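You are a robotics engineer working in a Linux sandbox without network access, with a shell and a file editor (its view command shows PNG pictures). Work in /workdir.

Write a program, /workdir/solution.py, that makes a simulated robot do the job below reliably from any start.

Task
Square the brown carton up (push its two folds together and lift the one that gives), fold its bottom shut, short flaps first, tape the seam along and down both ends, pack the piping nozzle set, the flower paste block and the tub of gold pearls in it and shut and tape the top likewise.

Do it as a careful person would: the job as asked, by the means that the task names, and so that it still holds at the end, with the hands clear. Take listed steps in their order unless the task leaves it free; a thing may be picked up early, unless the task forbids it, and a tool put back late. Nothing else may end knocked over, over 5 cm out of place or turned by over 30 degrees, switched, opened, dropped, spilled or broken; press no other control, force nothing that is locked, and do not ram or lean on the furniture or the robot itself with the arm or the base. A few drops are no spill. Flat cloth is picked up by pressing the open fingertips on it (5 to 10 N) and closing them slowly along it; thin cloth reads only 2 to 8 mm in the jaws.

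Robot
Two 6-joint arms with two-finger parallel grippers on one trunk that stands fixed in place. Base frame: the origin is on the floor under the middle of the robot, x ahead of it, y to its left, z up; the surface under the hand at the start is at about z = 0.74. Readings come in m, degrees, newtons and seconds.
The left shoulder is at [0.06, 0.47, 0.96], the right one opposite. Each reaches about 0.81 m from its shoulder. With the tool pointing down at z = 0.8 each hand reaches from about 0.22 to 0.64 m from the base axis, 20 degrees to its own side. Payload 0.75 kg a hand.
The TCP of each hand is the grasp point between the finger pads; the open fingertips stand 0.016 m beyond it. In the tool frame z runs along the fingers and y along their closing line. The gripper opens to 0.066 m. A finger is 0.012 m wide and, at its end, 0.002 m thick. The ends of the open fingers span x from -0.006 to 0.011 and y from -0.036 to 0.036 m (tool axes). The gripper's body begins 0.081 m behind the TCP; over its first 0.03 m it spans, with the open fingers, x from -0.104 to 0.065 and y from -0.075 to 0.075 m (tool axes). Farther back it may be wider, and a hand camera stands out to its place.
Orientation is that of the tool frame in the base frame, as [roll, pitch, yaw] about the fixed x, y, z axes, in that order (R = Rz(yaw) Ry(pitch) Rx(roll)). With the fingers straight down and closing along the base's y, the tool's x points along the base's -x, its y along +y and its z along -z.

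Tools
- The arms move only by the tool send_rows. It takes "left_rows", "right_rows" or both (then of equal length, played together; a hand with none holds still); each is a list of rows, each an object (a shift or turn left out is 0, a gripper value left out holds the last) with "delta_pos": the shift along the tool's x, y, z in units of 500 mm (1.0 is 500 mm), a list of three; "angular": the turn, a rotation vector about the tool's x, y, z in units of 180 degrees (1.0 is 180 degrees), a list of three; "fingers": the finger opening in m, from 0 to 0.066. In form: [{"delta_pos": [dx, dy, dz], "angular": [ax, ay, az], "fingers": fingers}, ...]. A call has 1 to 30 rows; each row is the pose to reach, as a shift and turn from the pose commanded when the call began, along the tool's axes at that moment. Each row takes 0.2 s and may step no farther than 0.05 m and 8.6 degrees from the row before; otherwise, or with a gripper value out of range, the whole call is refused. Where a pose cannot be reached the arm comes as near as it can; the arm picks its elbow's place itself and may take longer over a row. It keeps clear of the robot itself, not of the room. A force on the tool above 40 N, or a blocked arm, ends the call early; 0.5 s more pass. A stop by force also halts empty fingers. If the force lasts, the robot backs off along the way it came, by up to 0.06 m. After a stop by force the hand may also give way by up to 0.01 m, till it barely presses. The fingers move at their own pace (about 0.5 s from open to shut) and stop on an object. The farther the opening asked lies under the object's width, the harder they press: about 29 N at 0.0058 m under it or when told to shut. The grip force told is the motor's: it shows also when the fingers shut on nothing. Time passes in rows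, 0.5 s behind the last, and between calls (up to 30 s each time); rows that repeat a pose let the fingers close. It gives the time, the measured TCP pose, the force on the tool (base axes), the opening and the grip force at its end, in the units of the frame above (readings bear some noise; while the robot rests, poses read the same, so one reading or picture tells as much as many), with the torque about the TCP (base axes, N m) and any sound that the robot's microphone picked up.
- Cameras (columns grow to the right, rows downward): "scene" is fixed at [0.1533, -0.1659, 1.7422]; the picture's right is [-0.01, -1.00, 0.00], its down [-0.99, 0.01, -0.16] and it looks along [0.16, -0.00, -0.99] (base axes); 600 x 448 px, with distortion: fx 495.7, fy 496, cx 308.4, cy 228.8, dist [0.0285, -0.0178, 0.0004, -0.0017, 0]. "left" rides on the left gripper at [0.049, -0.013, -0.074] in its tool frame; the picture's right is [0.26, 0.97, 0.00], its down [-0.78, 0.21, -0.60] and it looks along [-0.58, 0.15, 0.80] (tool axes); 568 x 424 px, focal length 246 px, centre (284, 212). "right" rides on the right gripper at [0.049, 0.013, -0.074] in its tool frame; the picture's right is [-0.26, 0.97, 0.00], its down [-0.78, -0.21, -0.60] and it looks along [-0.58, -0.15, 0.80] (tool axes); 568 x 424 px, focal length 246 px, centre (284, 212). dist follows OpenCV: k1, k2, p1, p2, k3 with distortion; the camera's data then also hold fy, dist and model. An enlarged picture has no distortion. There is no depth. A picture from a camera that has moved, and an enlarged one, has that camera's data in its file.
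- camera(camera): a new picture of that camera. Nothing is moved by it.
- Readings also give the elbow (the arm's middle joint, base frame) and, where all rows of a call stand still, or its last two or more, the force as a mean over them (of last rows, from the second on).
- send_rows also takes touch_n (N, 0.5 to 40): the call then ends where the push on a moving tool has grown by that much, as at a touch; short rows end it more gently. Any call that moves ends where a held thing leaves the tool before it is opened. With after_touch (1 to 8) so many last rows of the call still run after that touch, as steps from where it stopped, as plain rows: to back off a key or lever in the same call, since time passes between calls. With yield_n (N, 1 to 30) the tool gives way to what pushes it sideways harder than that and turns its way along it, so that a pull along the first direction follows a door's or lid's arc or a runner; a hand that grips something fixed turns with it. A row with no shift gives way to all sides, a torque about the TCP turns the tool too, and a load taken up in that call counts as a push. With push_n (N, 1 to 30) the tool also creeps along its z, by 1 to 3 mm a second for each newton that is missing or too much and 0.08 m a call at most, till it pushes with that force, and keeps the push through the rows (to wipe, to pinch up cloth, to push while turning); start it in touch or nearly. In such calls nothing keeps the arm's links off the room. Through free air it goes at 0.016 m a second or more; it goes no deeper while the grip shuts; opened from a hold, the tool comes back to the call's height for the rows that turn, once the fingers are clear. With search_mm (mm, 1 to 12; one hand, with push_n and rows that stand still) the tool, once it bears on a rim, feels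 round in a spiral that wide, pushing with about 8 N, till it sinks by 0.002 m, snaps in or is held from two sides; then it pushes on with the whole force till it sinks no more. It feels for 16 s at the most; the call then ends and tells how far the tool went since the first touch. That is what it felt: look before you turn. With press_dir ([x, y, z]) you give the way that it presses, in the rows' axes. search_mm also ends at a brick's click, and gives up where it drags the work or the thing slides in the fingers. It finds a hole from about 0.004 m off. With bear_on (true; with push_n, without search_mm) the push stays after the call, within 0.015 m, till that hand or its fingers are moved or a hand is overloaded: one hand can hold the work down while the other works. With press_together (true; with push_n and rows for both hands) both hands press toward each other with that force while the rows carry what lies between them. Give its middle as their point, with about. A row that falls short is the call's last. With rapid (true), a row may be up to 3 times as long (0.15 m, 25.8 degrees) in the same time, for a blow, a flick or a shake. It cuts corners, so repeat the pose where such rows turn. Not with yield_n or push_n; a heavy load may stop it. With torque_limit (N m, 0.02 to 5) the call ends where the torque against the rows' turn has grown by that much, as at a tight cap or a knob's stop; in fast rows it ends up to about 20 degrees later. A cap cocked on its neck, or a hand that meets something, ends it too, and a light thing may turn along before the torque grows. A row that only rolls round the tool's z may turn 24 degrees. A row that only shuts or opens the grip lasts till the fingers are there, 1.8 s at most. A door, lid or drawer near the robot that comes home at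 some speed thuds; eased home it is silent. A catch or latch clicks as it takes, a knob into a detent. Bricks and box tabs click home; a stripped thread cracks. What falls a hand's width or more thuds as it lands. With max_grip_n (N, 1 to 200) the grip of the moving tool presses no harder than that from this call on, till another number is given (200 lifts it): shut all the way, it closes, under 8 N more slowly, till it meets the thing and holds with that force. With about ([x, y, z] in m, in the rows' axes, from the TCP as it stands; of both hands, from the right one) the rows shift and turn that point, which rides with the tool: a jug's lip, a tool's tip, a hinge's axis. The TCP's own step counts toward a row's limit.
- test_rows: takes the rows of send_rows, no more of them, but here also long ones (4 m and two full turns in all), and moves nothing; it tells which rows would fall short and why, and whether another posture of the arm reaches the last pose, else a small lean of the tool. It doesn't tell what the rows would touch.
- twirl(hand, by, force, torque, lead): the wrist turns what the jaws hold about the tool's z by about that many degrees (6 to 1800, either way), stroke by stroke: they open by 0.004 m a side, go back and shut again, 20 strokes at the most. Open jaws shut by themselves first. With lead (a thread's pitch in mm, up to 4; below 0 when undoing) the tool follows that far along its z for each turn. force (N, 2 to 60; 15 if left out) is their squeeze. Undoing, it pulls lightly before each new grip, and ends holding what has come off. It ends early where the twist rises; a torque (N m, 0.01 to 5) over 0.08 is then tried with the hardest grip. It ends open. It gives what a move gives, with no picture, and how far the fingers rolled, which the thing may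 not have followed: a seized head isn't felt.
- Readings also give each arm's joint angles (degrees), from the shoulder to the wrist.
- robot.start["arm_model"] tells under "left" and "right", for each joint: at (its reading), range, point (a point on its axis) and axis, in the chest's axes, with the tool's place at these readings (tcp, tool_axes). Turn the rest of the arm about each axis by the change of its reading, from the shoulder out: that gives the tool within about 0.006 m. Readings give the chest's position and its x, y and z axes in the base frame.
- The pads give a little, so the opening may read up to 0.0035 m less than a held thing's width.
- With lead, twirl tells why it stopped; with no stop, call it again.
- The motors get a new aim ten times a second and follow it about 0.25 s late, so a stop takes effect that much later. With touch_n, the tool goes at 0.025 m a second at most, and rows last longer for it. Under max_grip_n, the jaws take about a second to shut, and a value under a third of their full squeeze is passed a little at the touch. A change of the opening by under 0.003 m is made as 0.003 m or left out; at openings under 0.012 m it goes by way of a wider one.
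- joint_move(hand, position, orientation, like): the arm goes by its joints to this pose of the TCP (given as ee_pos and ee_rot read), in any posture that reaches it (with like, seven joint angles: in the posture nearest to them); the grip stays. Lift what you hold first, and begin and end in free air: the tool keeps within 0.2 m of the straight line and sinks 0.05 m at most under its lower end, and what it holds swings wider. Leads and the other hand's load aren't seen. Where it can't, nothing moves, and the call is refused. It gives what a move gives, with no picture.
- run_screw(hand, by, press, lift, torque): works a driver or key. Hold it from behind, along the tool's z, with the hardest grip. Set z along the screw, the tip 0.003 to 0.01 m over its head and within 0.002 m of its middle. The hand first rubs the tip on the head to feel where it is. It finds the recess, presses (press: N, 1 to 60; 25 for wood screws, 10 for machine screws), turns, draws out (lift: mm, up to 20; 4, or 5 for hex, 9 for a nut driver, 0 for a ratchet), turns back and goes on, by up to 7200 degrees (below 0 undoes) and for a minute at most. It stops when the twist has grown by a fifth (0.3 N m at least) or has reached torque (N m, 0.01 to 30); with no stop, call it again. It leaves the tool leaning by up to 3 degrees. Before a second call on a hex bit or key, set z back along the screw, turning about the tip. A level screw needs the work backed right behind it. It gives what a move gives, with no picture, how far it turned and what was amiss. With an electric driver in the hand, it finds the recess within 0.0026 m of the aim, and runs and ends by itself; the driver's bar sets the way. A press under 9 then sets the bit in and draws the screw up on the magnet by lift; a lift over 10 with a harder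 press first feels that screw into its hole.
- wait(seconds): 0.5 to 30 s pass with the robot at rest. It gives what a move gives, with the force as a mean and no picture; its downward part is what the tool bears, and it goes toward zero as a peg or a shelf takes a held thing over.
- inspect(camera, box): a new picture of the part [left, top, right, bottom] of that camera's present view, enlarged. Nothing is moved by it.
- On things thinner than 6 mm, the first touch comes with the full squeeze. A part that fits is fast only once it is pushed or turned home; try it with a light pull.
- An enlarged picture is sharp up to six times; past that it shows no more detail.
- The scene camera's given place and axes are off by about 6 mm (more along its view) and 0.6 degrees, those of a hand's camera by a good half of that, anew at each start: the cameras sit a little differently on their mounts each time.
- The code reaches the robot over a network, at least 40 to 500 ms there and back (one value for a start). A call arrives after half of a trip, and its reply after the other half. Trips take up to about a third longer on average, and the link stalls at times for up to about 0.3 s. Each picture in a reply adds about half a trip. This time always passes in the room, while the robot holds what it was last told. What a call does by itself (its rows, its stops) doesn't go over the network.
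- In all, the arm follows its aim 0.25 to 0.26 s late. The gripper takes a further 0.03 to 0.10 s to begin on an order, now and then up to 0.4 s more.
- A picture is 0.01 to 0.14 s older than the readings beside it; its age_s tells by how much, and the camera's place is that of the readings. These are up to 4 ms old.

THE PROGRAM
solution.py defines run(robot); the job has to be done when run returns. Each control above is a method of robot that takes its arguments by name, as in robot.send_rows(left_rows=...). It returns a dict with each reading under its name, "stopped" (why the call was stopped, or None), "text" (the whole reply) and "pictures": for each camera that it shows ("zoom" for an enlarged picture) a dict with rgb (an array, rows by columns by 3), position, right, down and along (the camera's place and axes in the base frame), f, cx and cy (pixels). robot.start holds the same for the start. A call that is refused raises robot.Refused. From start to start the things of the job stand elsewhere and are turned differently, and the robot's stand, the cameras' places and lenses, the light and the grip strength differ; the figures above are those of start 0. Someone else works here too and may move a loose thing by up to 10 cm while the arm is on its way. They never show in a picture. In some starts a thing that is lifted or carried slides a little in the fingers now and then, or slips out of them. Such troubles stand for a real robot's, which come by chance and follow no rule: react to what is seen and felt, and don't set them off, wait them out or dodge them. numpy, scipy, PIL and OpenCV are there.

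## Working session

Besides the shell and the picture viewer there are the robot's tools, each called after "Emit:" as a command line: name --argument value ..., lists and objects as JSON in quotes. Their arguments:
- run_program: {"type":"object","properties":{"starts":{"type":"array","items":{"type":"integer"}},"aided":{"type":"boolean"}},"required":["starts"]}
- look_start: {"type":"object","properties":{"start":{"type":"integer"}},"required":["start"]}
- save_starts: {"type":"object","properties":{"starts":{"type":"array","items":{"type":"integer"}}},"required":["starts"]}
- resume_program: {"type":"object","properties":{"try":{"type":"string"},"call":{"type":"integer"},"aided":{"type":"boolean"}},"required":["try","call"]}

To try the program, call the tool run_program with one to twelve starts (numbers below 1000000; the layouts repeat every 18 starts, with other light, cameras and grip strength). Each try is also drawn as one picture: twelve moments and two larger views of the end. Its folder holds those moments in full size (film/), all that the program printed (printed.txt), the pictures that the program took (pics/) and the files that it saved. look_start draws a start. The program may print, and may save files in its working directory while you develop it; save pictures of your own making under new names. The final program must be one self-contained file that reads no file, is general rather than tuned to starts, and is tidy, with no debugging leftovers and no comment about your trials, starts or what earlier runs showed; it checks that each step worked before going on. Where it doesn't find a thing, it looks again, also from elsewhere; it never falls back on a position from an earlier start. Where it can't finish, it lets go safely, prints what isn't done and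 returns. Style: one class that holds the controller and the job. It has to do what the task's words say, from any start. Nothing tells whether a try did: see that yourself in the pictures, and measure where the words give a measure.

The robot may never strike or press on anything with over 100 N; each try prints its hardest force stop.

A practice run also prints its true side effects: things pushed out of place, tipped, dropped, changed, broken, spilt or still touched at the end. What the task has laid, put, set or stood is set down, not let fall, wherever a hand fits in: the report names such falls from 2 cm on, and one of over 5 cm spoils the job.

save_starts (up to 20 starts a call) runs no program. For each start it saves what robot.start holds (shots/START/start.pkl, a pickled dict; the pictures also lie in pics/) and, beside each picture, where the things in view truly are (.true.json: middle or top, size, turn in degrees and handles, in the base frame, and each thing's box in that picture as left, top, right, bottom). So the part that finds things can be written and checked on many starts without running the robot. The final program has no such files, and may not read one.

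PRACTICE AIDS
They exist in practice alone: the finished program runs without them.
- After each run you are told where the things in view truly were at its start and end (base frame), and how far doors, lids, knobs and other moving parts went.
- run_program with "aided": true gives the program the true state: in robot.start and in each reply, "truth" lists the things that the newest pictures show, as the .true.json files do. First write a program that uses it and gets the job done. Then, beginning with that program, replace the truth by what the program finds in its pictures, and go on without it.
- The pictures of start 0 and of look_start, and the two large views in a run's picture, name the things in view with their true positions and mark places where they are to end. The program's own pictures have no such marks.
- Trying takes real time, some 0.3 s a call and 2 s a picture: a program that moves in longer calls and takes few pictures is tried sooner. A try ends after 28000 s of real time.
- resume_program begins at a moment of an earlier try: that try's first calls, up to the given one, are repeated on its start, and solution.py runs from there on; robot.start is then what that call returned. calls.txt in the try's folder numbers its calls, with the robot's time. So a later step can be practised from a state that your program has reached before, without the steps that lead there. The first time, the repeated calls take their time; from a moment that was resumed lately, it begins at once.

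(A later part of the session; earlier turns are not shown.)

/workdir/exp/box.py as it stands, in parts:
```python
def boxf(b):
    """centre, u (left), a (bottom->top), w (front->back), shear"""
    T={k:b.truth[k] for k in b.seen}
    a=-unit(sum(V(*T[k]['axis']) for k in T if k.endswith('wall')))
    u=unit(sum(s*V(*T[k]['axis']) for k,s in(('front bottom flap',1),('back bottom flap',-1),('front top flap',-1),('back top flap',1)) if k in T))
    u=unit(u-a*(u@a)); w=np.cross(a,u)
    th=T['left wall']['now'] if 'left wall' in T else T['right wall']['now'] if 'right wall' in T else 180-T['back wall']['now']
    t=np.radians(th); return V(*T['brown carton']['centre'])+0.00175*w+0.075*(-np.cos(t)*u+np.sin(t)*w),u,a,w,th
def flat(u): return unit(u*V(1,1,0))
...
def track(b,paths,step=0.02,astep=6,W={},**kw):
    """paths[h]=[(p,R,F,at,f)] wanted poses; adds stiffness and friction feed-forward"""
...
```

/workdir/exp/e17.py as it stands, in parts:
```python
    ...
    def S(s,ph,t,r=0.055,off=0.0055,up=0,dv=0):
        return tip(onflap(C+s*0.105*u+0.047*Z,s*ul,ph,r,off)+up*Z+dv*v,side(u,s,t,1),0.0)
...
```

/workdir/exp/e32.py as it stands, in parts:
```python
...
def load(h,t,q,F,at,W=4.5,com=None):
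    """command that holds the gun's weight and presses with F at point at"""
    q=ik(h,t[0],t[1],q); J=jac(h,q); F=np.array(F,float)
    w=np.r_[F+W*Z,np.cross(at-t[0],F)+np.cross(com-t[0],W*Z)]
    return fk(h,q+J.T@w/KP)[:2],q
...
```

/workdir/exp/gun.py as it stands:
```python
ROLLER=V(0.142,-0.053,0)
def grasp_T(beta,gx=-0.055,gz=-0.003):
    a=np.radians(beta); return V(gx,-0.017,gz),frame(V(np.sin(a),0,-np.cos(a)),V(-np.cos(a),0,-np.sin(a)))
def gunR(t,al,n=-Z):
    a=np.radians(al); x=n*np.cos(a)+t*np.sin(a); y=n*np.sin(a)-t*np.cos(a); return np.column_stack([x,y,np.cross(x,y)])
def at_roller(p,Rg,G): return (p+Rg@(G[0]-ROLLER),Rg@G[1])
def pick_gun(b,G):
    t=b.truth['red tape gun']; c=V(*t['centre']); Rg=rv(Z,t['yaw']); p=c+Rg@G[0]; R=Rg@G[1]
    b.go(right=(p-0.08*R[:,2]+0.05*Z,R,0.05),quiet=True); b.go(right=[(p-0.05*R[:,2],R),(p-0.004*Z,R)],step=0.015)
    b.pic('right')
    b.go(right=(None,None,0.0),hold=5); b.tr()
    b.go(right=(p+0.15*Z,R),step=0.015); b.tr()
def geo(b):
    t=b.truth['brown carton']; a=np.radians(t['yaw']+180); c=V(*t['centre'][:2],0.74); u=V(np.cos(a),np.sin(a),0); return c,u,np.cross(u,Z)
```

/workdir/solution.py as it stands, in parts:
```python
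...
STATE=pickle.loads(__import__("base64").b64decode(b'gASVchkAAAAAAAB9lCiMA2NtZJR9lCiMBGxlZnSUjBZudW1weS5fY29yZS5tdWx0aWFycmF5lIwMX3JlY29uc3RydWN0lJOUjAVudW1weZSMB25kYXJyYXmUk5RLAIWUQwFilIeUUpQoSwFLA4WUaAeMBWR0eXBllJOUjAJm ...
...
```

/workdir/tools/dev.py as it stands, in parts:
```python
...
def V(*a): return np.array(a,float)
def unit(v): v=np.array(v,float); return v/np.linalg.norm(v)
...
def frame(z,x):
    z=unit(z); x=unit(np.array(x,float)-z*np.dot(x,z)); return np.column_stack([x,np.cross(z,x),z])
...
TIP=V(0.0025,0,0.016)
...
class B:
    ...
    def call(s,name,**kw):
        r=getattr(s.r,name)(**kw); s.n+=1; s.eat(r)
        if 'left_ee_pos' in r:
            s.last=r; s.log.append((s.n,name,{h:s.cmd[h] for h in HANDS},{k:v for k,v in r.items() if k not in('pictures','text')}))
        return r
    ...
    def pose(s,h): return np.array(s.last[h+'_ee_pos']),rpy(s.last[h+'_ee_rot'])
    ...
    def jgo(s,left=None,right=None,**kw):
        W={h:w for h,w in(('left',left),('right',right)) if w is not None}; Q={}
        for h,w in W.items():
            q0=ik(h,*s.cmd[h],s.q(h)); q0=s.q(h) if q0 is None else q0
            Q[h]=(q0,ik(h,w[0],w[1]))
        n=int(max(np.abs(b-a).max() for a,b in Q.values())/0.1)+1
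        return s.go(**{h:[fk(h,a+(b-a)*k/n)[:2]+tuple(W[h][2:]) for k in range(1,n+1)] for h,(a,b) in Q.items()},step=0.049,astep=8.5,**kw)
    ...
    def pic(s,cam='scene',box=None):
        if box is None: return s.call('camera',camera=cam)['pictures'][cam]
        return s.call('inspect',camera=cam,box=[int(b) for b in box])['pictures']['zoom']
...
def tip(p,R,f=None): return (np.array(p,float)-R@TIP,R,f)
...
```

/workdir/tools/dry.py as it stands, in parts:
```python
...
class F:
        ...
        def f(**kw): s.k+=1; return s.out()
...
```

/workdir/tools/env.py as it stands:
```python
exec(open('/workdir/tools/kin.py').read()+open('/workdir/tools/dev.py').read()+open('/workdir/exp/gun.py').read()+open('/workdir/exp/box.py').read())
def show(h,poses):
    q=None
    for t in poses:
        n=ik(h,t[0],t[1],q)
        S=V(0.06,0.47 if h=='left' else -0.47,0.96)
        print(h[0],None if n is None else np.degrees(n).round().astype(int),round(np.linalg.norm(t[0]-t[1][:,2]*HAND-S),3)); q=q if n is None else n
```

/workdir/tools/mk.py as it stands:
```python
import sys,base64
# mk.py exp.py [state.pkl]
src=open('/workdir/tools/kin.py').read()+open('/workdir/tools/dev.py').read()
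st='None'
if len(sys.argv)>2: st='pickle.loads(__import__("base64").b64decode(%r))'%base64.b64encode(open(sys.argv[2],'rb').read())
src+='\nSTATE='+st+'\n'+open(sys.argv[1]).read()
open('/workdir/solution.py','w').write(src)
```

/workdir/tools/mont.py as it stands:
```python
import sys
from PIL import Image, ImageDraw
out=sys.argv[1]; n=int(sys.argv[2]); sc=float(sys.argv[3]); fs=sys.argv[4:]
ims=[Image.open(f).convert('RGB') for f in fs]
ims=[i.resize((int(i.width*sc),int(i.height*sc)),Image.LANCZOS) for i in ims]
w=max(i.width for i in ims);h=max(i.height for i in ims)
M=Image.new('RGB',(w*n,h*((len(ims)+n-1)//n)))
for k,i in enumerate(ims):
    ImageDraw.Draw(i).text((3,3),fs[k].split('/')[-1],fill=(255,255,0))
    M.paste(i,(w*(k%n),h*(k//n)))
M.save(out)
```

```bash
cd /workdir
cat exp/gun.py exp/box.py > exp/e33.py; cat >> exp/e33.py <<'E'
def run(robot):
    b=B(robot,STATE); S={'left':1,'right':-1}
    def box():
        b.pic(); C,u=boxf(b)[:2]; u=flat(u); return C*V(1,1,0)+0.866*Z,u,np.cross(u,Z)
    def test(name,f,pic=False):
        C,u,v=box(); M=np.array([u,v,Z]); print(name)
        def P(gap,up,F):
            o={}
            for h,s in S.items():
                p,R,n,op=f(C,u,v,s); o[h]=(p+gap*n+up*Z,R,-F*n,TIP,op)
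            return o
        def mv(L,rep=True,**k):
            track(b,{h:[l[h] for l in L] for h in S},**k)
            if rep:
                b.pic(); t=b.truth['brown carton']
                print(b.n,*['%s e%s'%(np.round(M@(b.pose(h)[0]-L[-1][h][0])*1e3),np.round(M@(b.cmd[h][0]-b.pose(h)[0])*1e3)) for h in S],np.round(M@(V(*t['centre'])-C)*1e3),t['yaw'],t['tilt'],'back',b.truth['back wall']['centre'][2])
        b.jgo(**{h:t[:2]+t[4:] for h,t in P(0.05,0.1,0).items()},quiet=True)
        mv([P(0.04,0,0),P(0.008,0,0)],False); mv([P(0.004,0,7)],step=0.008)
        if pic: b.pic('left')
        mv([P(0.004,0.03,7)],step=0.008)
        mv([P(0.004,0.0,7),P(0.004,0,0),P(0.04,0,0),P(0.05,0.1,0)],False,step=0.012)
    def wall(f,t):
        def g(C,u,v,s):
            n=s*v; R=frame(-n-Z*np.tan(np.radians(t)),-Z); return tip(C+0.0785*n,R)[0],R,n,f
        return g
    def corner(C,u,v,s):
        n=unit(s*(v+u*0.72)); R=frame(-s*(v+u)-0.3*Z,-Z); return C+s*(0.0785*v+0.1085*u)-0.017*unit(s*(u+v)),R,n,0.066
    def outer(C,u,v,s):
        n=s*v; a=np.radians(14); R=frame(-Z*np.cos(a)-n*np.sin(a),-u); return C+0.0785*n+0.036*n+0.01*Z,R,n,0.066
    test('flat',wall(0.066,0),True); test('closed',wall(0.0,0)); test('corner',corner,True)
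E
python3 tools/mk.py exp/e33.py runs/038_start15/state_a.pkl && python3 tools/dry.py runs/038_start15 221
```

```text
dry ok, calls to 248 sim s 41/workdir/solution.py:53: UserWarning: Gimbal lock detected. Setting third angle to zero since it is not possible to uniquely determine all angles.
  r=getattr(s.r,name)(**kw); s.n+=1; s.eat(r)
>>> 225 right {'limit[5]'} [ 0.336 -0.122  0.867]
>>> 226 right {'limit[5]'} [ 0.336 -0.114  0.87 ]
>>> 229 right {'limit[5]'} [ 0.331 -0.115  0.908]
>>> 231 right {'limit[5]'} [ 0.313 -0.163  0.974]
>>> 234 right {'limit[5]'} [ 0.336 -0.122  0.867]
>>> 235 right {'limit[5]'} [ 0.336 -0.114  0.87 ]
>>> 237 right {'limit[5]'} [ 0.331 -0.115  0.908]
>>> 239 right {'limit[5]'} [ 0.313 -0.163  0.974]
```

```bash
cd /workdir && sed -i 's/R=frame(-n-Z\*np.tan(np.radians(t)),-Z); return tip(C+0.0785\*n,R)/R=frame(-n-Z*np.tan(np.radians(t)),-s*Z); return tip(C+0.0785*n+0.022*Z,R)/' exp/e33.py && python3 tools/mk.py exp/e33.py runs/038_start15/state_a.pkl && python3 tools/dry.py runs/038_start15 221 2>&1 | tail -5
```

```text
/workdir/solution.py:53: UserWarning: Gimbal lock detected. Setting third angle to zero since it is not possible to uniquely determine all angles.
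  r=getattr(s.r,name)(**kw); s.n+=1; s.eat(r)
dry ok, calls to 248 sim s 44
```

Emit:
resume_program --try "runs/038_start15" --call 221 --aided true

```text
start 15: the program ran to its end; ended at 437 s after 27 calls; force stops 0; side effects: none; picture: runs/040_start15/film.png
truly, at the start (base frame, m): brown carton middle [0.429, 0.009, 0.742], turned -82.0 degrees; piping nozzle set middle [0.338, 0.259, 0.76], turned -52.0 degrees; brown carton inside top [0.385, 0.002, 0.818], turned -82.0 degrees; flower paste block middle [0.457, 0.253, 0.757], turned 19.0 degrees; tub of gold pearls middle [0.557, 0.218, 0.772], turned -65.0 degrees; brown carton back bottom flap middle [0.363, -0.153, 0.751], turned to 0.0 degrees (shut 90.0, open 0.0); brown carton back wall middle [0.451, -0.14, 0.751], turned to 178.0 degrees (shut 90.0, open 0.0); brown carton front bottom flap middle [0.341, -0.004, 0.742], turned to 0.0 degrees (shut 90.0, open 0.0); brown carton left bottom flap middle [0.34, 0.026, 0.748], turned to 0.0 degrees (shut 90.0, open 0.0); brown carton left wall middle [0.424, 0.038, 0.748], turned to 2.0 degrees (shut 90.0, open 0.0); brown carton back top flap middle [0.539, -0.127, 0.751], turned to 0.0 degrees (shut 90.0, open 0.0); brown carton front top flap middle [0.517, 0.022, 0.742], turned to 0.0 degrees (shut 90.0, open 0.0); brown carton left top flap middle [0.508, 0.051, 0.748], turned to 0.0 degrees (shut 90.0, open 0.0); red tape gun middle [0.421, -0.368, 0.769], turned 25.0 degrees; carton leaflet middle [0.738, -0.047, 0.873], turned -94.0 degrees
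truly, at the end (base frame, m): brown carton middle [0.354, -0.112, 0.866], turned -11.0 degrees; piping nozzle set middle [0.338, 0.259, 0.76], turned -52.0 degrees; brown carton inside top [0.369, -0.037, 0.911], turned -11.0 degrees; flower paste block middle [0.458, 0.254, 0.757], turned 19.0 degrees; tub of gold pearls middle [0.557, 0.218, 0.772], turned -65.0 degrees; brown carton left bottom flap middle [0.304, -0.026, 0.913], turned to 89.9 degrees (shut 90.0, open 0.0); brown carton back bottom flap middle [0.382, 0.0, 0.917], turned to 90.2 degrees (shut 90.0, open 0.0); brown carton right bottom flap middle [0.439, -0.049, 0.913], turned to 89.9 degrees (shut 90.0, open 0.0); brown carton front bottom flap middle [0.361, -0.075, 0.917], turned to 90.2 degrees (shut 90.0, open 0.0); brown carton back wall middle [0.389, 0.037, 0.866], turned to 92.4 degrees (shut 90.0, open 0.0); brown carton left wall middle [0.267, -0.017, 0.866], turned to 87.6 degrees (shut 90.0, open 0.0); brown carton right wall middle [0.477, -0.057, 0.866], turned to 87.6 degrees (shut 90.0, open 0.0); brown carton back top flap middle [0.389, 0.035, 0.778], turned to 4.2 degrees (shut 90.0, open 0.0); brown carton left top flap middle [0.267, -0.017, 0.781], turned to -0.1 degrees (shut 90.0, open 0.0); carton leaflet middle [0.738, -0.047, 0.873], turned -94.0 degrees; red tape gun middle [0.44, -0.515, 0.769], turned 29.0 degrees
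truly, parts that move: brown carton back bottom flap turns from 90 (shut) to 0 (open) degrees: 0 at the start, 0 to 90.3 on the way, 90.2 at the end; brown carton back wall turns from 90 (shut) to 0 (open) degrees: 178 at the start, 92.4 to 178 on the way, 92.4 at the end; brown carton front bottom flap turns from 90 (shut) to 0 (open) degrees: 0 at the start, 0 to 90.2 on the way, 90.2 at the end; brown carton left bottom flap turns from 90 (shut) to 0 (open) degrees: 0 at the start, 0 to 90 on the way, 89.9 at the end; brown carton left wall turns from 90 (shut) to 0 (open) degrees: 2 at the start, 2 to 87.6 on the way, 87.6 at the end; brown carton back top flap turns from 90 (shut) to 0 (open) degrees: 0 at the start, 0 to 5 on the way, 4.2 at the end; brown carton front top flap turns from 90 (shut) to 0 (open) degrees: 0 at the start, 0 to 0 on the way, 0 at the end; brown carton left top flap turns from 90 (shut) to 0 (open) degrees: 0 at the start, -0.1 to 0 on the way, -0.1 at the end
flat
227 [-6.  7.  4.] e[ 15. -32.  -3.] [-2.  3.  1.] e[4. 3. 1.] [  3. -75.   1.] -25.0 90 back 0.866
230 [-4.  6. -2.] e[ 16. -30.  12.] [-1.  3.  2.] e[ 8. -0.  7.] [  5. -78.  32.] -24.0 93 back 0.889
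closed
236 [-4.  4.  4.] e[ 12. -30.  -4.] [-7.  2. -0.] e[9. 4. 2.] [ -2. -78.   0.] -23.0 90 back 0.866
238 [-0.  2. -2.] e[ 12. -28.  12.] [-6.  1.  1.] e[13.  2.  8.] [  1. -80.  32.] -23.0 93 back 0.89
corner
244 [-2. -4.  6.] e[ 2. -6. -2.] [7. 8. 1.] e[12.  6.  1.] [ -8. -82.   0.] -13.0 90 back 0.866
247 [ 4. -9.  8.] e[ 1. -1.  5.] [14.  8. -3.] e[ 8.  2. 13.] [ -2. -86.  25.] -11.0 88 back 0.895
```

```bash
cd /workdir && python3 tools/mont.py out/m.png 2 1.0 $(ls runs/040_start15/pics/*left.png | tail -2)
```

```text
(no output)
```

View /workdir/out/m.png

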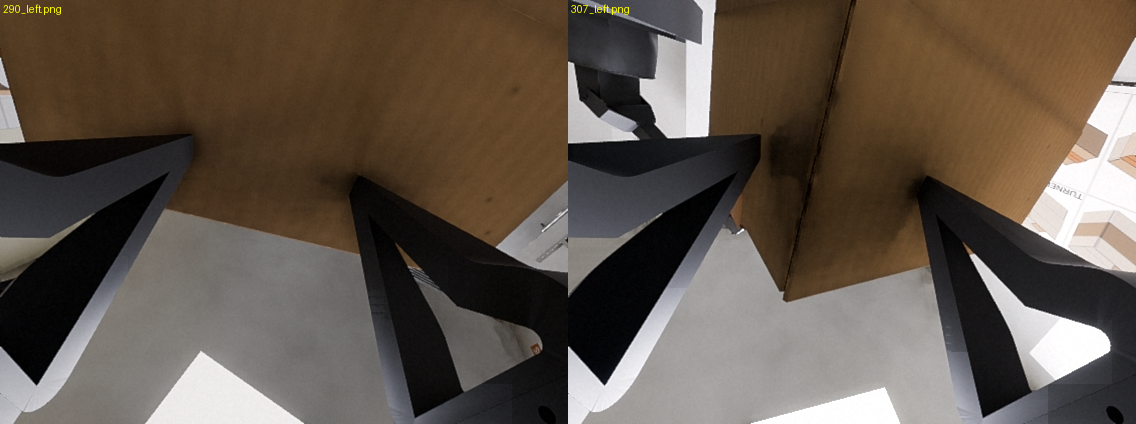

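```bash
cd /workdir && python3 - <<'E'
s=open('exp/e33.py').read()
s=s[:s.index("    test('flat'")]
s+='''    def w2(tl,xl,tr,xr,f,z=0.022):
        def g(C,u,v,s):
            n=s*v; t,x=(tl,xl) if s>0 else (tr,xr); x={'up':Z,'dn':-Z,'u':u,'-u':-u}[x]
            R=frame(-n-Z*np.tan(np.radians(t)),x); return tip(C+0.0805*n+z*Z,R)[0],R,n,f
        return g
    test('L -x12 R +x12',w2(12,'dn',12,'up',0.066)); test('L -x25 R +x25',w2(25,'dn',25,'up',0.066))
    test('closed rail vertical 15',w2(15,'u',15,'u',0.0,-0.02)); test('closed rail vertical 30',w2(30,'u',30,'u',0.0,-0.02))
'''
open('exp/e34.py','w').write(s)
E
python3 tools/mk.py exp/e34.py runs/038_start15/state_a.pkl && python3 tools/dry.py runs/038_start15 221 2>&1 | tail -5
```

```text
dry ok, calls to 254 sim s 54
```

Emit:
resume_program --try "runs/038_start15" --call 221 --aided true

```text
start 15: the program ran to its end; ended at 448 s after 33 calls; force stops 0; side effects: none; picture: runs/041_start15/film.png
truly, at the start (base frame, m): brown carton middle [0.429, 0.009, 0.742], turned -82.0 degrees; piping nozzle set middle [0.338, 0.259, 0.76], turned -52.0 degrees; brown carton inside top [0.385, 0.002, 0.818], turned -82.0 degrees; flower paste block middle [0.457, 0.253, 0.757], turned 19.0 degrees; tub of gold pearls middle [0.557, 0.218, 0.772], turned -65.0 degrees; brown carton back bottom flap middle [0.363, -0.153, 0.751], turned to 0.0 degrees (shut 90.0, open 0.0); brown carton back wall middle [0.451, -0.14, 0.751], turned to 178.0 degrees (shut 90.0, open 0.0); brown carton front bottom flap middle [0.341, -0.004, 0.742], turned to 0.0 degrees (shut 90.0, open 0.0); brown carton left bottom flap middle [0.34, 0.026, 0.748], turned to 0.0 degrees (shut 90.0, open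 0.0); brown carton left wall middle [0.424, 0.038, 0.748], turned to 2.0 degrees (shut 90.0, open 0.0); brown carton back top flap middle [0.539, -0.127, 0.751], turned to 0.0 degrees (shut 90.0, open 0.0); brown carton front top flap middle [0.517, 0.022, 0.742], turned to 0.0 degrees (shut 90.0, open 0.0); brown carton left top flap middle [0.508, 0.051, 0.748], turned to 0.0 degrees (shut 90.0, open 0.0); red tape gun middle [0.421, -0.368, 0.769], turned 25.0 degrees; carton leaflet middle [0.738, -0.047, 0.873], turned -94.0 degrees
truly, at the end (base frame, m): brown carton middle [0.335, -0.123, 0.866], turned -22.0 degrees; piping nozzle set middle [0.338, 0.259, 0.76], turned -52.0 degrees; brown carton inside top [0.363, -0.052, 0.911], turned -22.0 degrees; flower paste block middle [0.458, 0.254, 0.757], turned 19.0 degrees; tub of gold pearls middle [0.557, 0.218, 0.772], turned -65.0 degrees; brown carton back wall middle [0.397, 0.017, 0.866], turned to 92.4 degrees (shut 90.0, open 0.0); brown carton back bottom flap middle [0.383, -0.018, 0.917], turned to 90.1 degrees (shut 90.0, open 0.0); brown carton front bottom flap middle [0.349, -0.088, 0.917], turned to 90.2 degrees (shut 90.0, open 0.0); brown carton right bottom flap middle [0.43, -0.077, 0.913], turned to 89.9 degrees (shut 90.0, open 0.0); brown carton left bottom flap middle [0.302, -0.029, 0.913], turned to 89.9 degrees (shut 90.0, open 0.0); brown carton left wall middle [0.267, -0.013, 0.866], turned to 87.6 degrees (shut 90.0, open 0.0); brown carton right wall middle [0.465, -0.093, 0.866], turned to 87.6 degrees (shut 90.0, open 0.0); brown carton front top flap middle [0.335, -0.123, 0.778], turned to 0.6 degrees (shut 90.0, open 0.0); brown carton left top flap middle [0.267,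 -0.014, 0.781], turned to -0.1 degrees (shut 90.0, open 0.0); carton leaflet middle [0.738, -0.047, 0.873], turned -94.0 degrees; red tape gun middle [0.44, -0.515, 0.769], turned 29.0 degrees
truly, parts that move: brown carton back bottom flap turns from 90 (shut) to 0 (open) degrees: 0 at the start, 0 to 90.3 on the way, 90.1 at the end; brown carton back wall turns from 90 (shut) to 0 (open) degrees: 178 at the start, 92.4 to 178 on the way, 92.4 at the end; brown carton front bottom flap turns from 90 (shut) to 0 (open) degrees: 0 at the start, 0 to 90.2 on the way, 90.2 at the end; brown carton left bottom flap turns from 90 (shut) to 0 (open) degrees: 0 at the start, 0 to 90 on the way, 89.9 at the end; brown carton left wall turns from 90 (shut) to 0 (open) degrees: 2 at the start, 2 to 87.6 on the way, 87.6 at the end; brown carton back top flap turns from 90 (shut) to 0 (open) degrees: 0 at the start, 0 to 0 on the way, 0 at the end; brown carton front top flap turns from 90 (shut) to 0 (open) degrees: 0 at the start, -0.2 to 0.7 on the way, 0.6 at the end; brown carton left top flap turns from 90 (shut) to 0 (open) degrees: 0 at the start, -0.1 to 0 on the way, -0.1 at the end
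L -x12 R +x12
227 [-4.  5.  4.] e[ 14. -31.  -1.] [-2.  3.  2.] e[4. 4. 3.] [  3. -74.   2.] -24.0 91 back 0.866
229 [-1.  3. -3.] e[ 14. -28.  15.] [-1.  4.  6.] e[ 8. -0.  6.] [  5. -78.  37.] -24.0 96 back 0.888
L -x25 R +x25
235 [-3.  5.  2.] e[ 12. -33.   1.] [-2.  2.  2.] e[4. 7. 5.] [  3. -74.  13.] -25.0 95 back 0.866
237 [ 14. -28.   2.] e[-2.  1. 13.] [5. 7. 8.] e[ 0.  2. 10.] [   5. -108.    0.] -28.0 90 back 0.866
closed rail vertical 15
243 [-3.  4.  3.] e[ 13. -33.   0.] [-4.  3.  1.] e[4. 5. 4.] [  1. -74.   1.] -28.0 90 back 0.866
245 [ 3.  1. -6.] e[ 12. -30.  16.] [1. 4. 5.] e[ 4. -0.  6.] [  8. -72.  35.] -24.0 105 back 0.862
closed rail vertical 30
251 [-3.  3.  3.] e[ 13. -31.   2.] [-3.  3.  2.] e[5. 7. 6.] [ -5. -70.  11.] -21.0 94 back 0.866
253 [-0.  2. -2.] e[ 12. -29.  18.] [-1.  4.  7.] e[ 4.  6. 11.] [ -7. -69.  42.] -24.0 97 back 0.887
```

```bash
cd /workdir && python3 - <<'E'
s=open('exp/e34.py').read()
s=s[:s.index("    test('L -x12")]
s=s.replace("mv([P(0.004,0.03,7)],step=0.008)","mv([P(0.004,0.025,7)],step=0.008); b.call('wait',seconds=4); mv([P(0.004,0.026,7)],step=0.008)")
s+='''    for a in((25,'dn',25,'up',0.066,-0.015),(10,'dn',10,'up',0.066,0.005),(25,'up',25,'up',0.066,-0.015),(35,'dn',35,'up',0.066,-0.015)): test(str(a),w2(*a))
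'''
open('exp/e35.py','w').write(s)
E
python3 tools/mk.py exp/e35.py runs/038_start15/state_a.pkl && python3 tools/dry.py runs/038_start15 221 2>&1 | tail -5
```

```text
dry ok, calls to 268 sim s 65
```

Emit:
resume_program --try "runs/038_start15" --call 221 --aided true

```text
start 15: the program ran to its end; ended at 478 s after 47 calls; force stops 0; side effects: none; picture: runs/042_start15/film.png
truly, at the start (base frame, m): brown carton middle [0.429, 0.009, 0.742], turned -82.0 degrees; piping nozzle set middle [0.338, 0.259, 0.76], turned -52.0 degrees; brown carton inside top [0.385, 0.002, 0.818], turned -82.0 degrees; flower paste block middle [0.457, 0.253, 0.757], turned 19.0 degrees; tub of gold pearls middle [0.557, 0.218, 0.772], turned -65.0 degrees; brown carton back bottom flap middle [0.363, -0.153, 0.751], turned to 0.0 degrees (shut 90.0, open 0.0); brown carton back wall middle [0.451, -0.14, 0.751], turned to 178.0 degrees (shut 90.0, open 0.0); brown carton front bottom flap middle [0.341, -0.004, 0.742], turned to 0.0 degrees (shut 90.0, open 0.0); brown carton left bottom flap middle [0.34, 0.026, 0.748], turned to 0.0 degrees (shut 90.0, open 0.0); brown carton left wall middle [0.424, 0.038, 0.748], turned to 2.0 degrees (shut 90.0, open 0.0); brown carton back top flap middle [0.539, -0.127, 0.751], turned to 0.0 degrees (shut 90.0, open 0.0); brown carton front top flap middle [0.517, 0.022, 0.742], turned to 0.0 degrees (shut 90.0, open 0.0); brown carton left top flap middle [0.508, 0.051, 0.748], turned to 0.0 degrees (shut 90.0, open 0.0); red tape gun middle [0.421, -0.368, 0.769], turned 25.0 degrees; carton leaflet middle [0.738, -0.047, 0.873], turned -94.0 degrees
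truly, at the end (base frame, m): brown carton middle [0.342, -0.084, 0.866], turned -27.0 degrees; piping nozzle set middle [0.338, 0.259, 0.76], turned -52.0 degrees; brown carton inside top [0.377, -0.016, 0.911], turned -27.0 degrees; flower paste block middle [0.458, 0.254, 0.757], turned 19.0 degrees; tub of gold pearls middle [0.557, 0.218, 0.772], turned -65.0 degrees; brown carton back bottom flap middle [0.4, 0.016, 0.917], turned to 90.0 degrees (shut 90.0, open 0.0); brown carton back wall middle [0.418, 0.05, 0.866], turned to 92.4 degrees (shut 90.0, open 0.0); brown carton front bottom flap middle [0.36, -0.05, 0.917], turned to 90.1 degrees (shut 90.0, open 0.0); brown carton left bottom flap middle [0.318, 0.013, 0.913], turned to 89.8 degrees (shut 90.0, open 0.0); brown carton right bottom flap middle [0.442, -0.047, 0.913], turned to 89.8 degrees (shut 90.0, open 0.0); brown carton left wall middle [0.285, 0.032, 0.866], turned to 87.6 degrees (shut 90.0, open 0.0); brown carton right wall middle [0.475, -0.066, 0.866], turned to 87.6 degrees (shut 90.0, open 0.0); brown carton front top flap middle [0.342, -0.084, 0.778], turned to -0.1 degrees (shut 90.0, open 0.0); brown carton left top flap middle [0.285, 0.032, 0.782], turned to -0.1 degrees (shut 90.0, open 0.0); carton leaflet middle [0.738, -0.047, 0.873], turned -94.0 degrees; red tape gun middle [0.44, -0.515, 0.769], turned 29.0 degrees
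truly, parts that move: brown carton back bottom flap turns from 90 (shut) to 0 (open) degrees: 0 at the start, 0 to 90.3 on the way, 90 at the end; brown carton back wall turns from 90 (shut) to 0 (open) degrees: 178 at the start, 92.4 to 178 on the way, 92.4 at the end; brown carton front bottom flap turns from 90 (shut) to 0 (open) degrees: 0 at the start, 0 to 90.2 on the way, 90.1 at the end; brown carton left bottom flap turns from 90 (shut) to 0 (open) degrees: 0 at the start, 0 to 90 on the way, 89.8 at the end; brown carton left wall turns from 90 (shut) to 0 (open) degrees: 2 at the start, 2 to 87.6 on the way, 87.6 at the end; brown carton back top flap turns from 90 (shut) to 0 (open) degrees: 0 at the start, 0 to 0 on the way, 0 at the end; brown carton front top flap turns from 90 (shut) to 0 (open) degrees: 0 at the start, -0.2 to 0 on the way, -0.1 at the end; brown carton left top flap turns from 90 (shut) to 0 (open) degrees: 0 at the start, -0.1 to 0 on the way, -0.1 at the end
(25, 'dn', 25, 'up', 0.066, -0.015)
227 [-5.  7.  3.] e[ 14. -33.   1.] [-3.  3.  1.] e[5. 7. 5.] [  5. -71.  12.] -24.0 94 back 0.866
229 [-4.  7.  2.] e[ 15. -33.  14.] [-1.  5.  7.] e[6. 3. 9.] [  3. -71.  15.] -23.0 96 back 0.865
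232 [-4.  7.  2.] e[ 15. -33.  14.] [-1.  5.  8.] e[6. 4. 9.] [  3. -71.  16.] -23.0 96 back 0.865
(10, 'dn', 10, 'up', 0.066, 0.005)
238 [-4.  5.  4.] e[ 13. -31.  -3.] [-1.  3.  1.] e[3. 4. 3.] [  4. -75.   1.] -26.0 90 back 0.866
240 [ 2.  2. -6.] e[ 12. -27.  15.] [2. 3. 4.] e[ 5. -0.  7.] [  7. -77.  29.] -25.0 96 back 0.88
243 [ 2.  2. -5.] e[ 12. -27.  14.] [2. 3. 3.] e[5. 0. 8.] [  8. -78.  30.] -25.0 95 back 0.881
(25, 'up', 25, 'up', 0.066, -0.015)
250 [-3.  8.  2.] e[ 13. -36.   0.] [-2.  2.  0.] e[3. 7. 7.] [  4. -70.  10.] -27.0 94 back 0.866
252 [-1.  8. -2.] e[ 13. -35.  14.] [-0.  5.  6.] e[ 5.  3. 11.] [  4. -71.  17.] -26.0 97 back 0.865
255 [-1.  8. -1.] e[ 13. -35.  14.] [-0.  5.  7.] e[ 5.  3. 10.] [  4. -71.  18.] -26.0 97 back 0.865
(35, 'dn', 35, 'up', 0.066, -0.015)
262 [-3.  8.  2.] e[ 11. -39.   2.] [-0.  2.  1.] e[3. 8. 8.] [  2. -67.  12.] -27.0 95 back 0.866
264 [-2.  8. -1.] e[ 11. -37.  18.] [1. 4. 7.] e[ 4.  7. 14.] [  1. -69.  17.] -26.0 97 back 0.865
267 [-2.  9. -0.] e[ 11. -37.  17.] [0. 5. 7.] e[ 4.  6. 13.] [  1. -69.  18.] -26.0 97 back 0.865
```

```bash
cd /workdir
cat > /tmp/h.py <<'E'
exec(open('/workdir/tools/env.py').read())
import cv2,json
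from PIL import Image,ImageDraw
m=pickle.load(open('runs/038_start15/state_a.pkl','rb'))['mem']
W=Image.new('RGB',(1500,750))
for k,(f,key,ax,off) in enumerate((('273','ma66',1,-0.005),('280','mb66',0,0.0))):
    c=json.load(open(f'runs/038_start15/pics/{f}_zoom.json')); im=np.array(Image.open(f'runs/038_start15/pics/{f}_zoom.png').convert('RGB')); p,R=m[key]
    z,a=np.meshgrid(np.linspace(-0.25,0.05,750),np.linspace(0.15,-0.15,750)); P=np.zeros(z.shape+(3,)); P[...,2]=z; P[...,ax]=a; P[...,1-ax]=off
    d=p+P@R.T-c['position']; w=d@c['along']; U_=c['f']*(d@c['right'])/w+c['cx']; V_=c['f']*(d@c['down'])/w+c['cy']
    o=Image.fromarray(cv2.remap(im,U_.astype('f4'),V_.astype('f4'),cv2.INTER_CUBIC)); D=ImageDraw.Draw(o)
    for i in range(0,750,50):
        D.line([i,0,i,750],fill=(0,255,255),width=1); D.line([0,i+25,750,i+25],fill=(0,255,255)); D.text((i+2,2),str(-250+i*2//5),fill='red'); D.text((2,i+26),str(140-i*2//5),fill='red')
    W.paste(o,(750*k,0)); print(R.T@(c['position']-p))
W.save('out/m.png')
E
python3 /tmp/h.py
```

```text
[ 0.5011  0.1616 -0.1653]
[-0.1565  0.5025 -0.1646]
```

View /workdir/out/m.png

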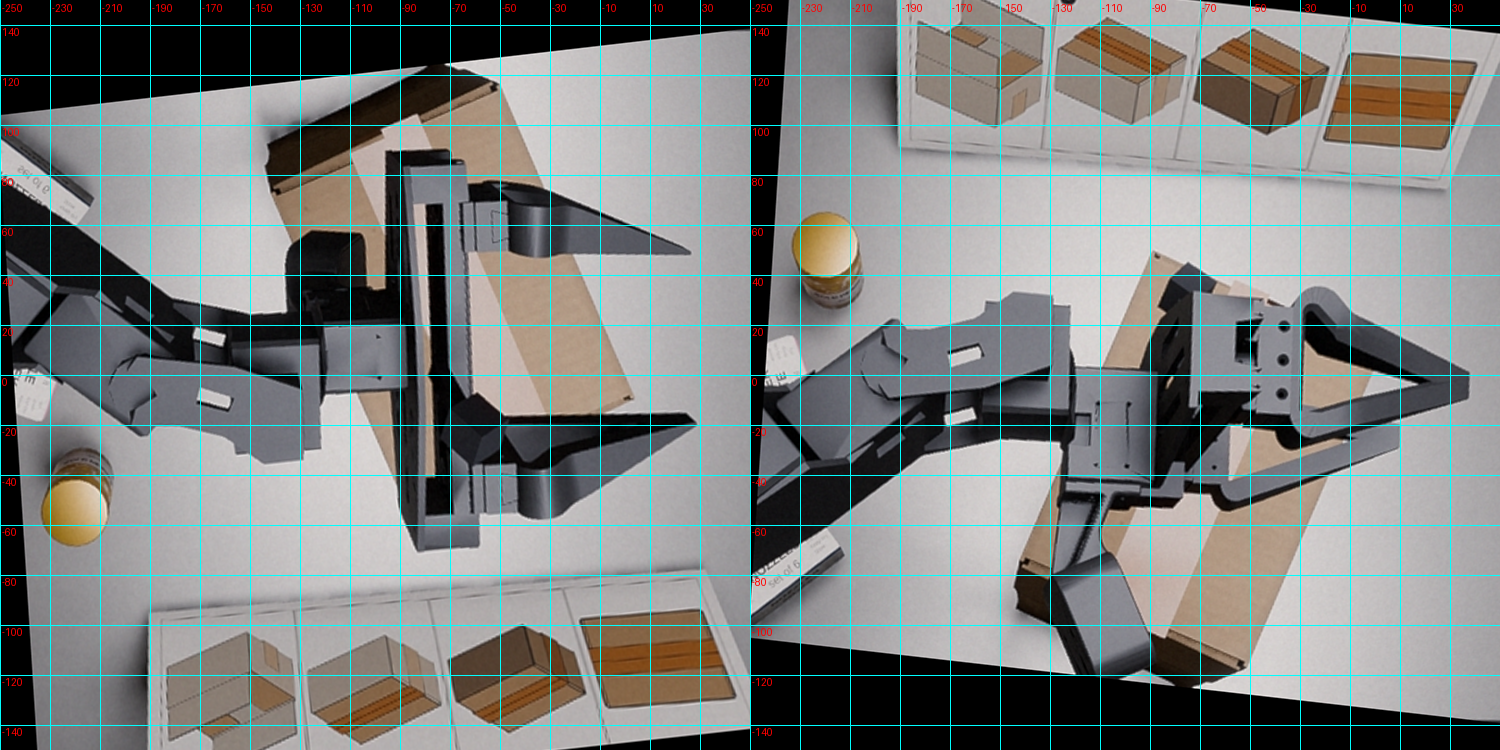

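```bash
cd /workdir && cat > /tmp/p.py <<'E'
import numpy as np
from scipy.optimize import differential_evolution
def grid(xs,ys,zs): return np.array([[x,y,z] for x in xs for y in ys for z in zs],float)
def hand(op):
    P=[grid((-25,25),(-75,75),(-75,-100)),grid((37,65),(-27,0,27),(-62,-88)),grid((-30,30),(-op/2-27,op/2+27),(-40,-60)),grid((-6,8),(-op/2-3,op/2+3),(16,)),
       grid((-104,),(-24,24),(-90,)),grid((-121,),(-24,24),(-120,)),grid((-75,),(-24,24),(-105,)),grid((-45,),(-20,20),(-80,-130)),grid((-32,32),(-28,28),(-135,-160,-200))]
    return np.vstack(P)
def hclear(tcp,d,t,op):
    # d: azimuth of the lean direction (cube side), t lean
    a=np.array([np.cos(d),np.sin(d),0]); Z=np.array([0,0,1.]); z=-Z*np.cos(t)-a*np.sin(t); x=a*np.cos(t)-Z*np.sin(t); y=np.cross(z,x)
    H=hand(op); P=tcp+H@np.array([x,y,z]); ins=np.minimum(105-abs(P[:,0]),75-abs(P[:,1]))
    return np.maximum(ins,(P[:,2]-180)*1.0).min()
def rect(c,d,L,W):
    a=np.array([np.cos(d),np.sin(d)]); b=np.array([-a[1],a[0]]); return np.array([c+i*L/2*a+j*W/2*b for i,j in((1,1),(1,-1),(-1,-1),(-1,1))]),a,b
def sep(A,B):
    return max(max((B[0]@n).min()-(A[0]@n).max(),(A[0]@n).min()-(B[0]@n).max()) for n in A[1:]+B[1:])
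def dtub(A,c,p,L,W):
    q=np.abs([(p-c)@A[1],(p-c)@A[2]])-[L/2,W/2]; return np.linalg.norm(np.maximum(q,0))+min(q.max(),0)-24
def ev(x,up,v=False):
    o=[];R=[]
    for k,(L,W,Hh) in enumerate(((90,52,40),(85,50,34))):
        cu,cv,d,t,off=x[5*k:5*k+5]; c=np.array([cu,cv]); A=rect(c,d,L,W); R.append((A,c,L,W))
        o+=[hclear(np.r_[c+off*A[1],7+Hh+up],d,t,W+8),min(105-abs(A[0][:,0]).max(),75-abs(A[0][:,1]).max())]
    p=x[10:12]; o+=[hclear(np.r_[p,5+64+up],x[12],x[13],56),min(105-abs(p[0]),75-abs(p[1]))-24,sep(R[0][0],R[1][0])/1.3]+[dtub(A,c,p,L,W)/1.3 for A,c,L,W in R]
    o.append(np.hypot(105-abs(p[0])-24,96-68)-75+8)
    if v: print(np.round(o))
    return -min(o)
for up in(0,8):
  for seed in range(3):
    B=[(-70,70),(-50,50),(-np.pi,np.pi),(-.2,.7),(-18,18)]*2+[(-30,30),(0,52),(-np.pi,np.pi),(-.2,.7)]
    r=differential_evolution(ev,B,args=(up,),seed=seed,maxiter=250,popsize=8,tol=0,polish=False); x=r.x.copy(); x[[2,3,7,8,12,13]]*=57.3
    print(up,round(-r.fun,1),x.round()); ev(r.x,up,True)
E
timeout 550 python3 /tmp/p.py
```

```text
0 -0.0 [-47.  23. -51.  34. -16.  57.  -0. 180.  36.  -1.  -2.  50. -87.  32.]
[ 0.  0. -0.  6. 10.  1. 10.  2.  4. 17.]
0 1.3 [-45. -23.  49.  37. -18.  52. -25. 132.  37. -15.  11.  44. -84.  27.]
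[ 1.  2.  1.  2. 12.  7.  3. 14.  9.  8.]
0 1.3 [ -46.  -23.   49.   37.  -18.   49.   24. -132.   37.  -16.  -12.   45.
  -95.   21.]
[ 1.  1.  1.  2. 10.  6.  8.  4.  8.  8.]
8 2.1 [ -46.  -21.   52.   28.  -11.   49.  -23.  130.   35.  -15.    8.   35.
 -107.   23.]
[ 2.  3.  2.  3. 12. 16.  3.  6.  3. 11.]
8 2.3 [ -46.  -21.   51.   28.   -9.   48.   24. -130.   35.  -15.   -8.   46.
  -74.   29.]
[ 3.  2.  2.  3.  8.  5.  5.  5.  6. 12.]
8 2.1 [ -48.   20.  -49.   27.   -9.   49.   23. -131.   35.  -16.   -1.   48.
  -95.   26.]
[ 2.  3.  2.  3. 12.  3.  2.  3.  4. 18.]
```

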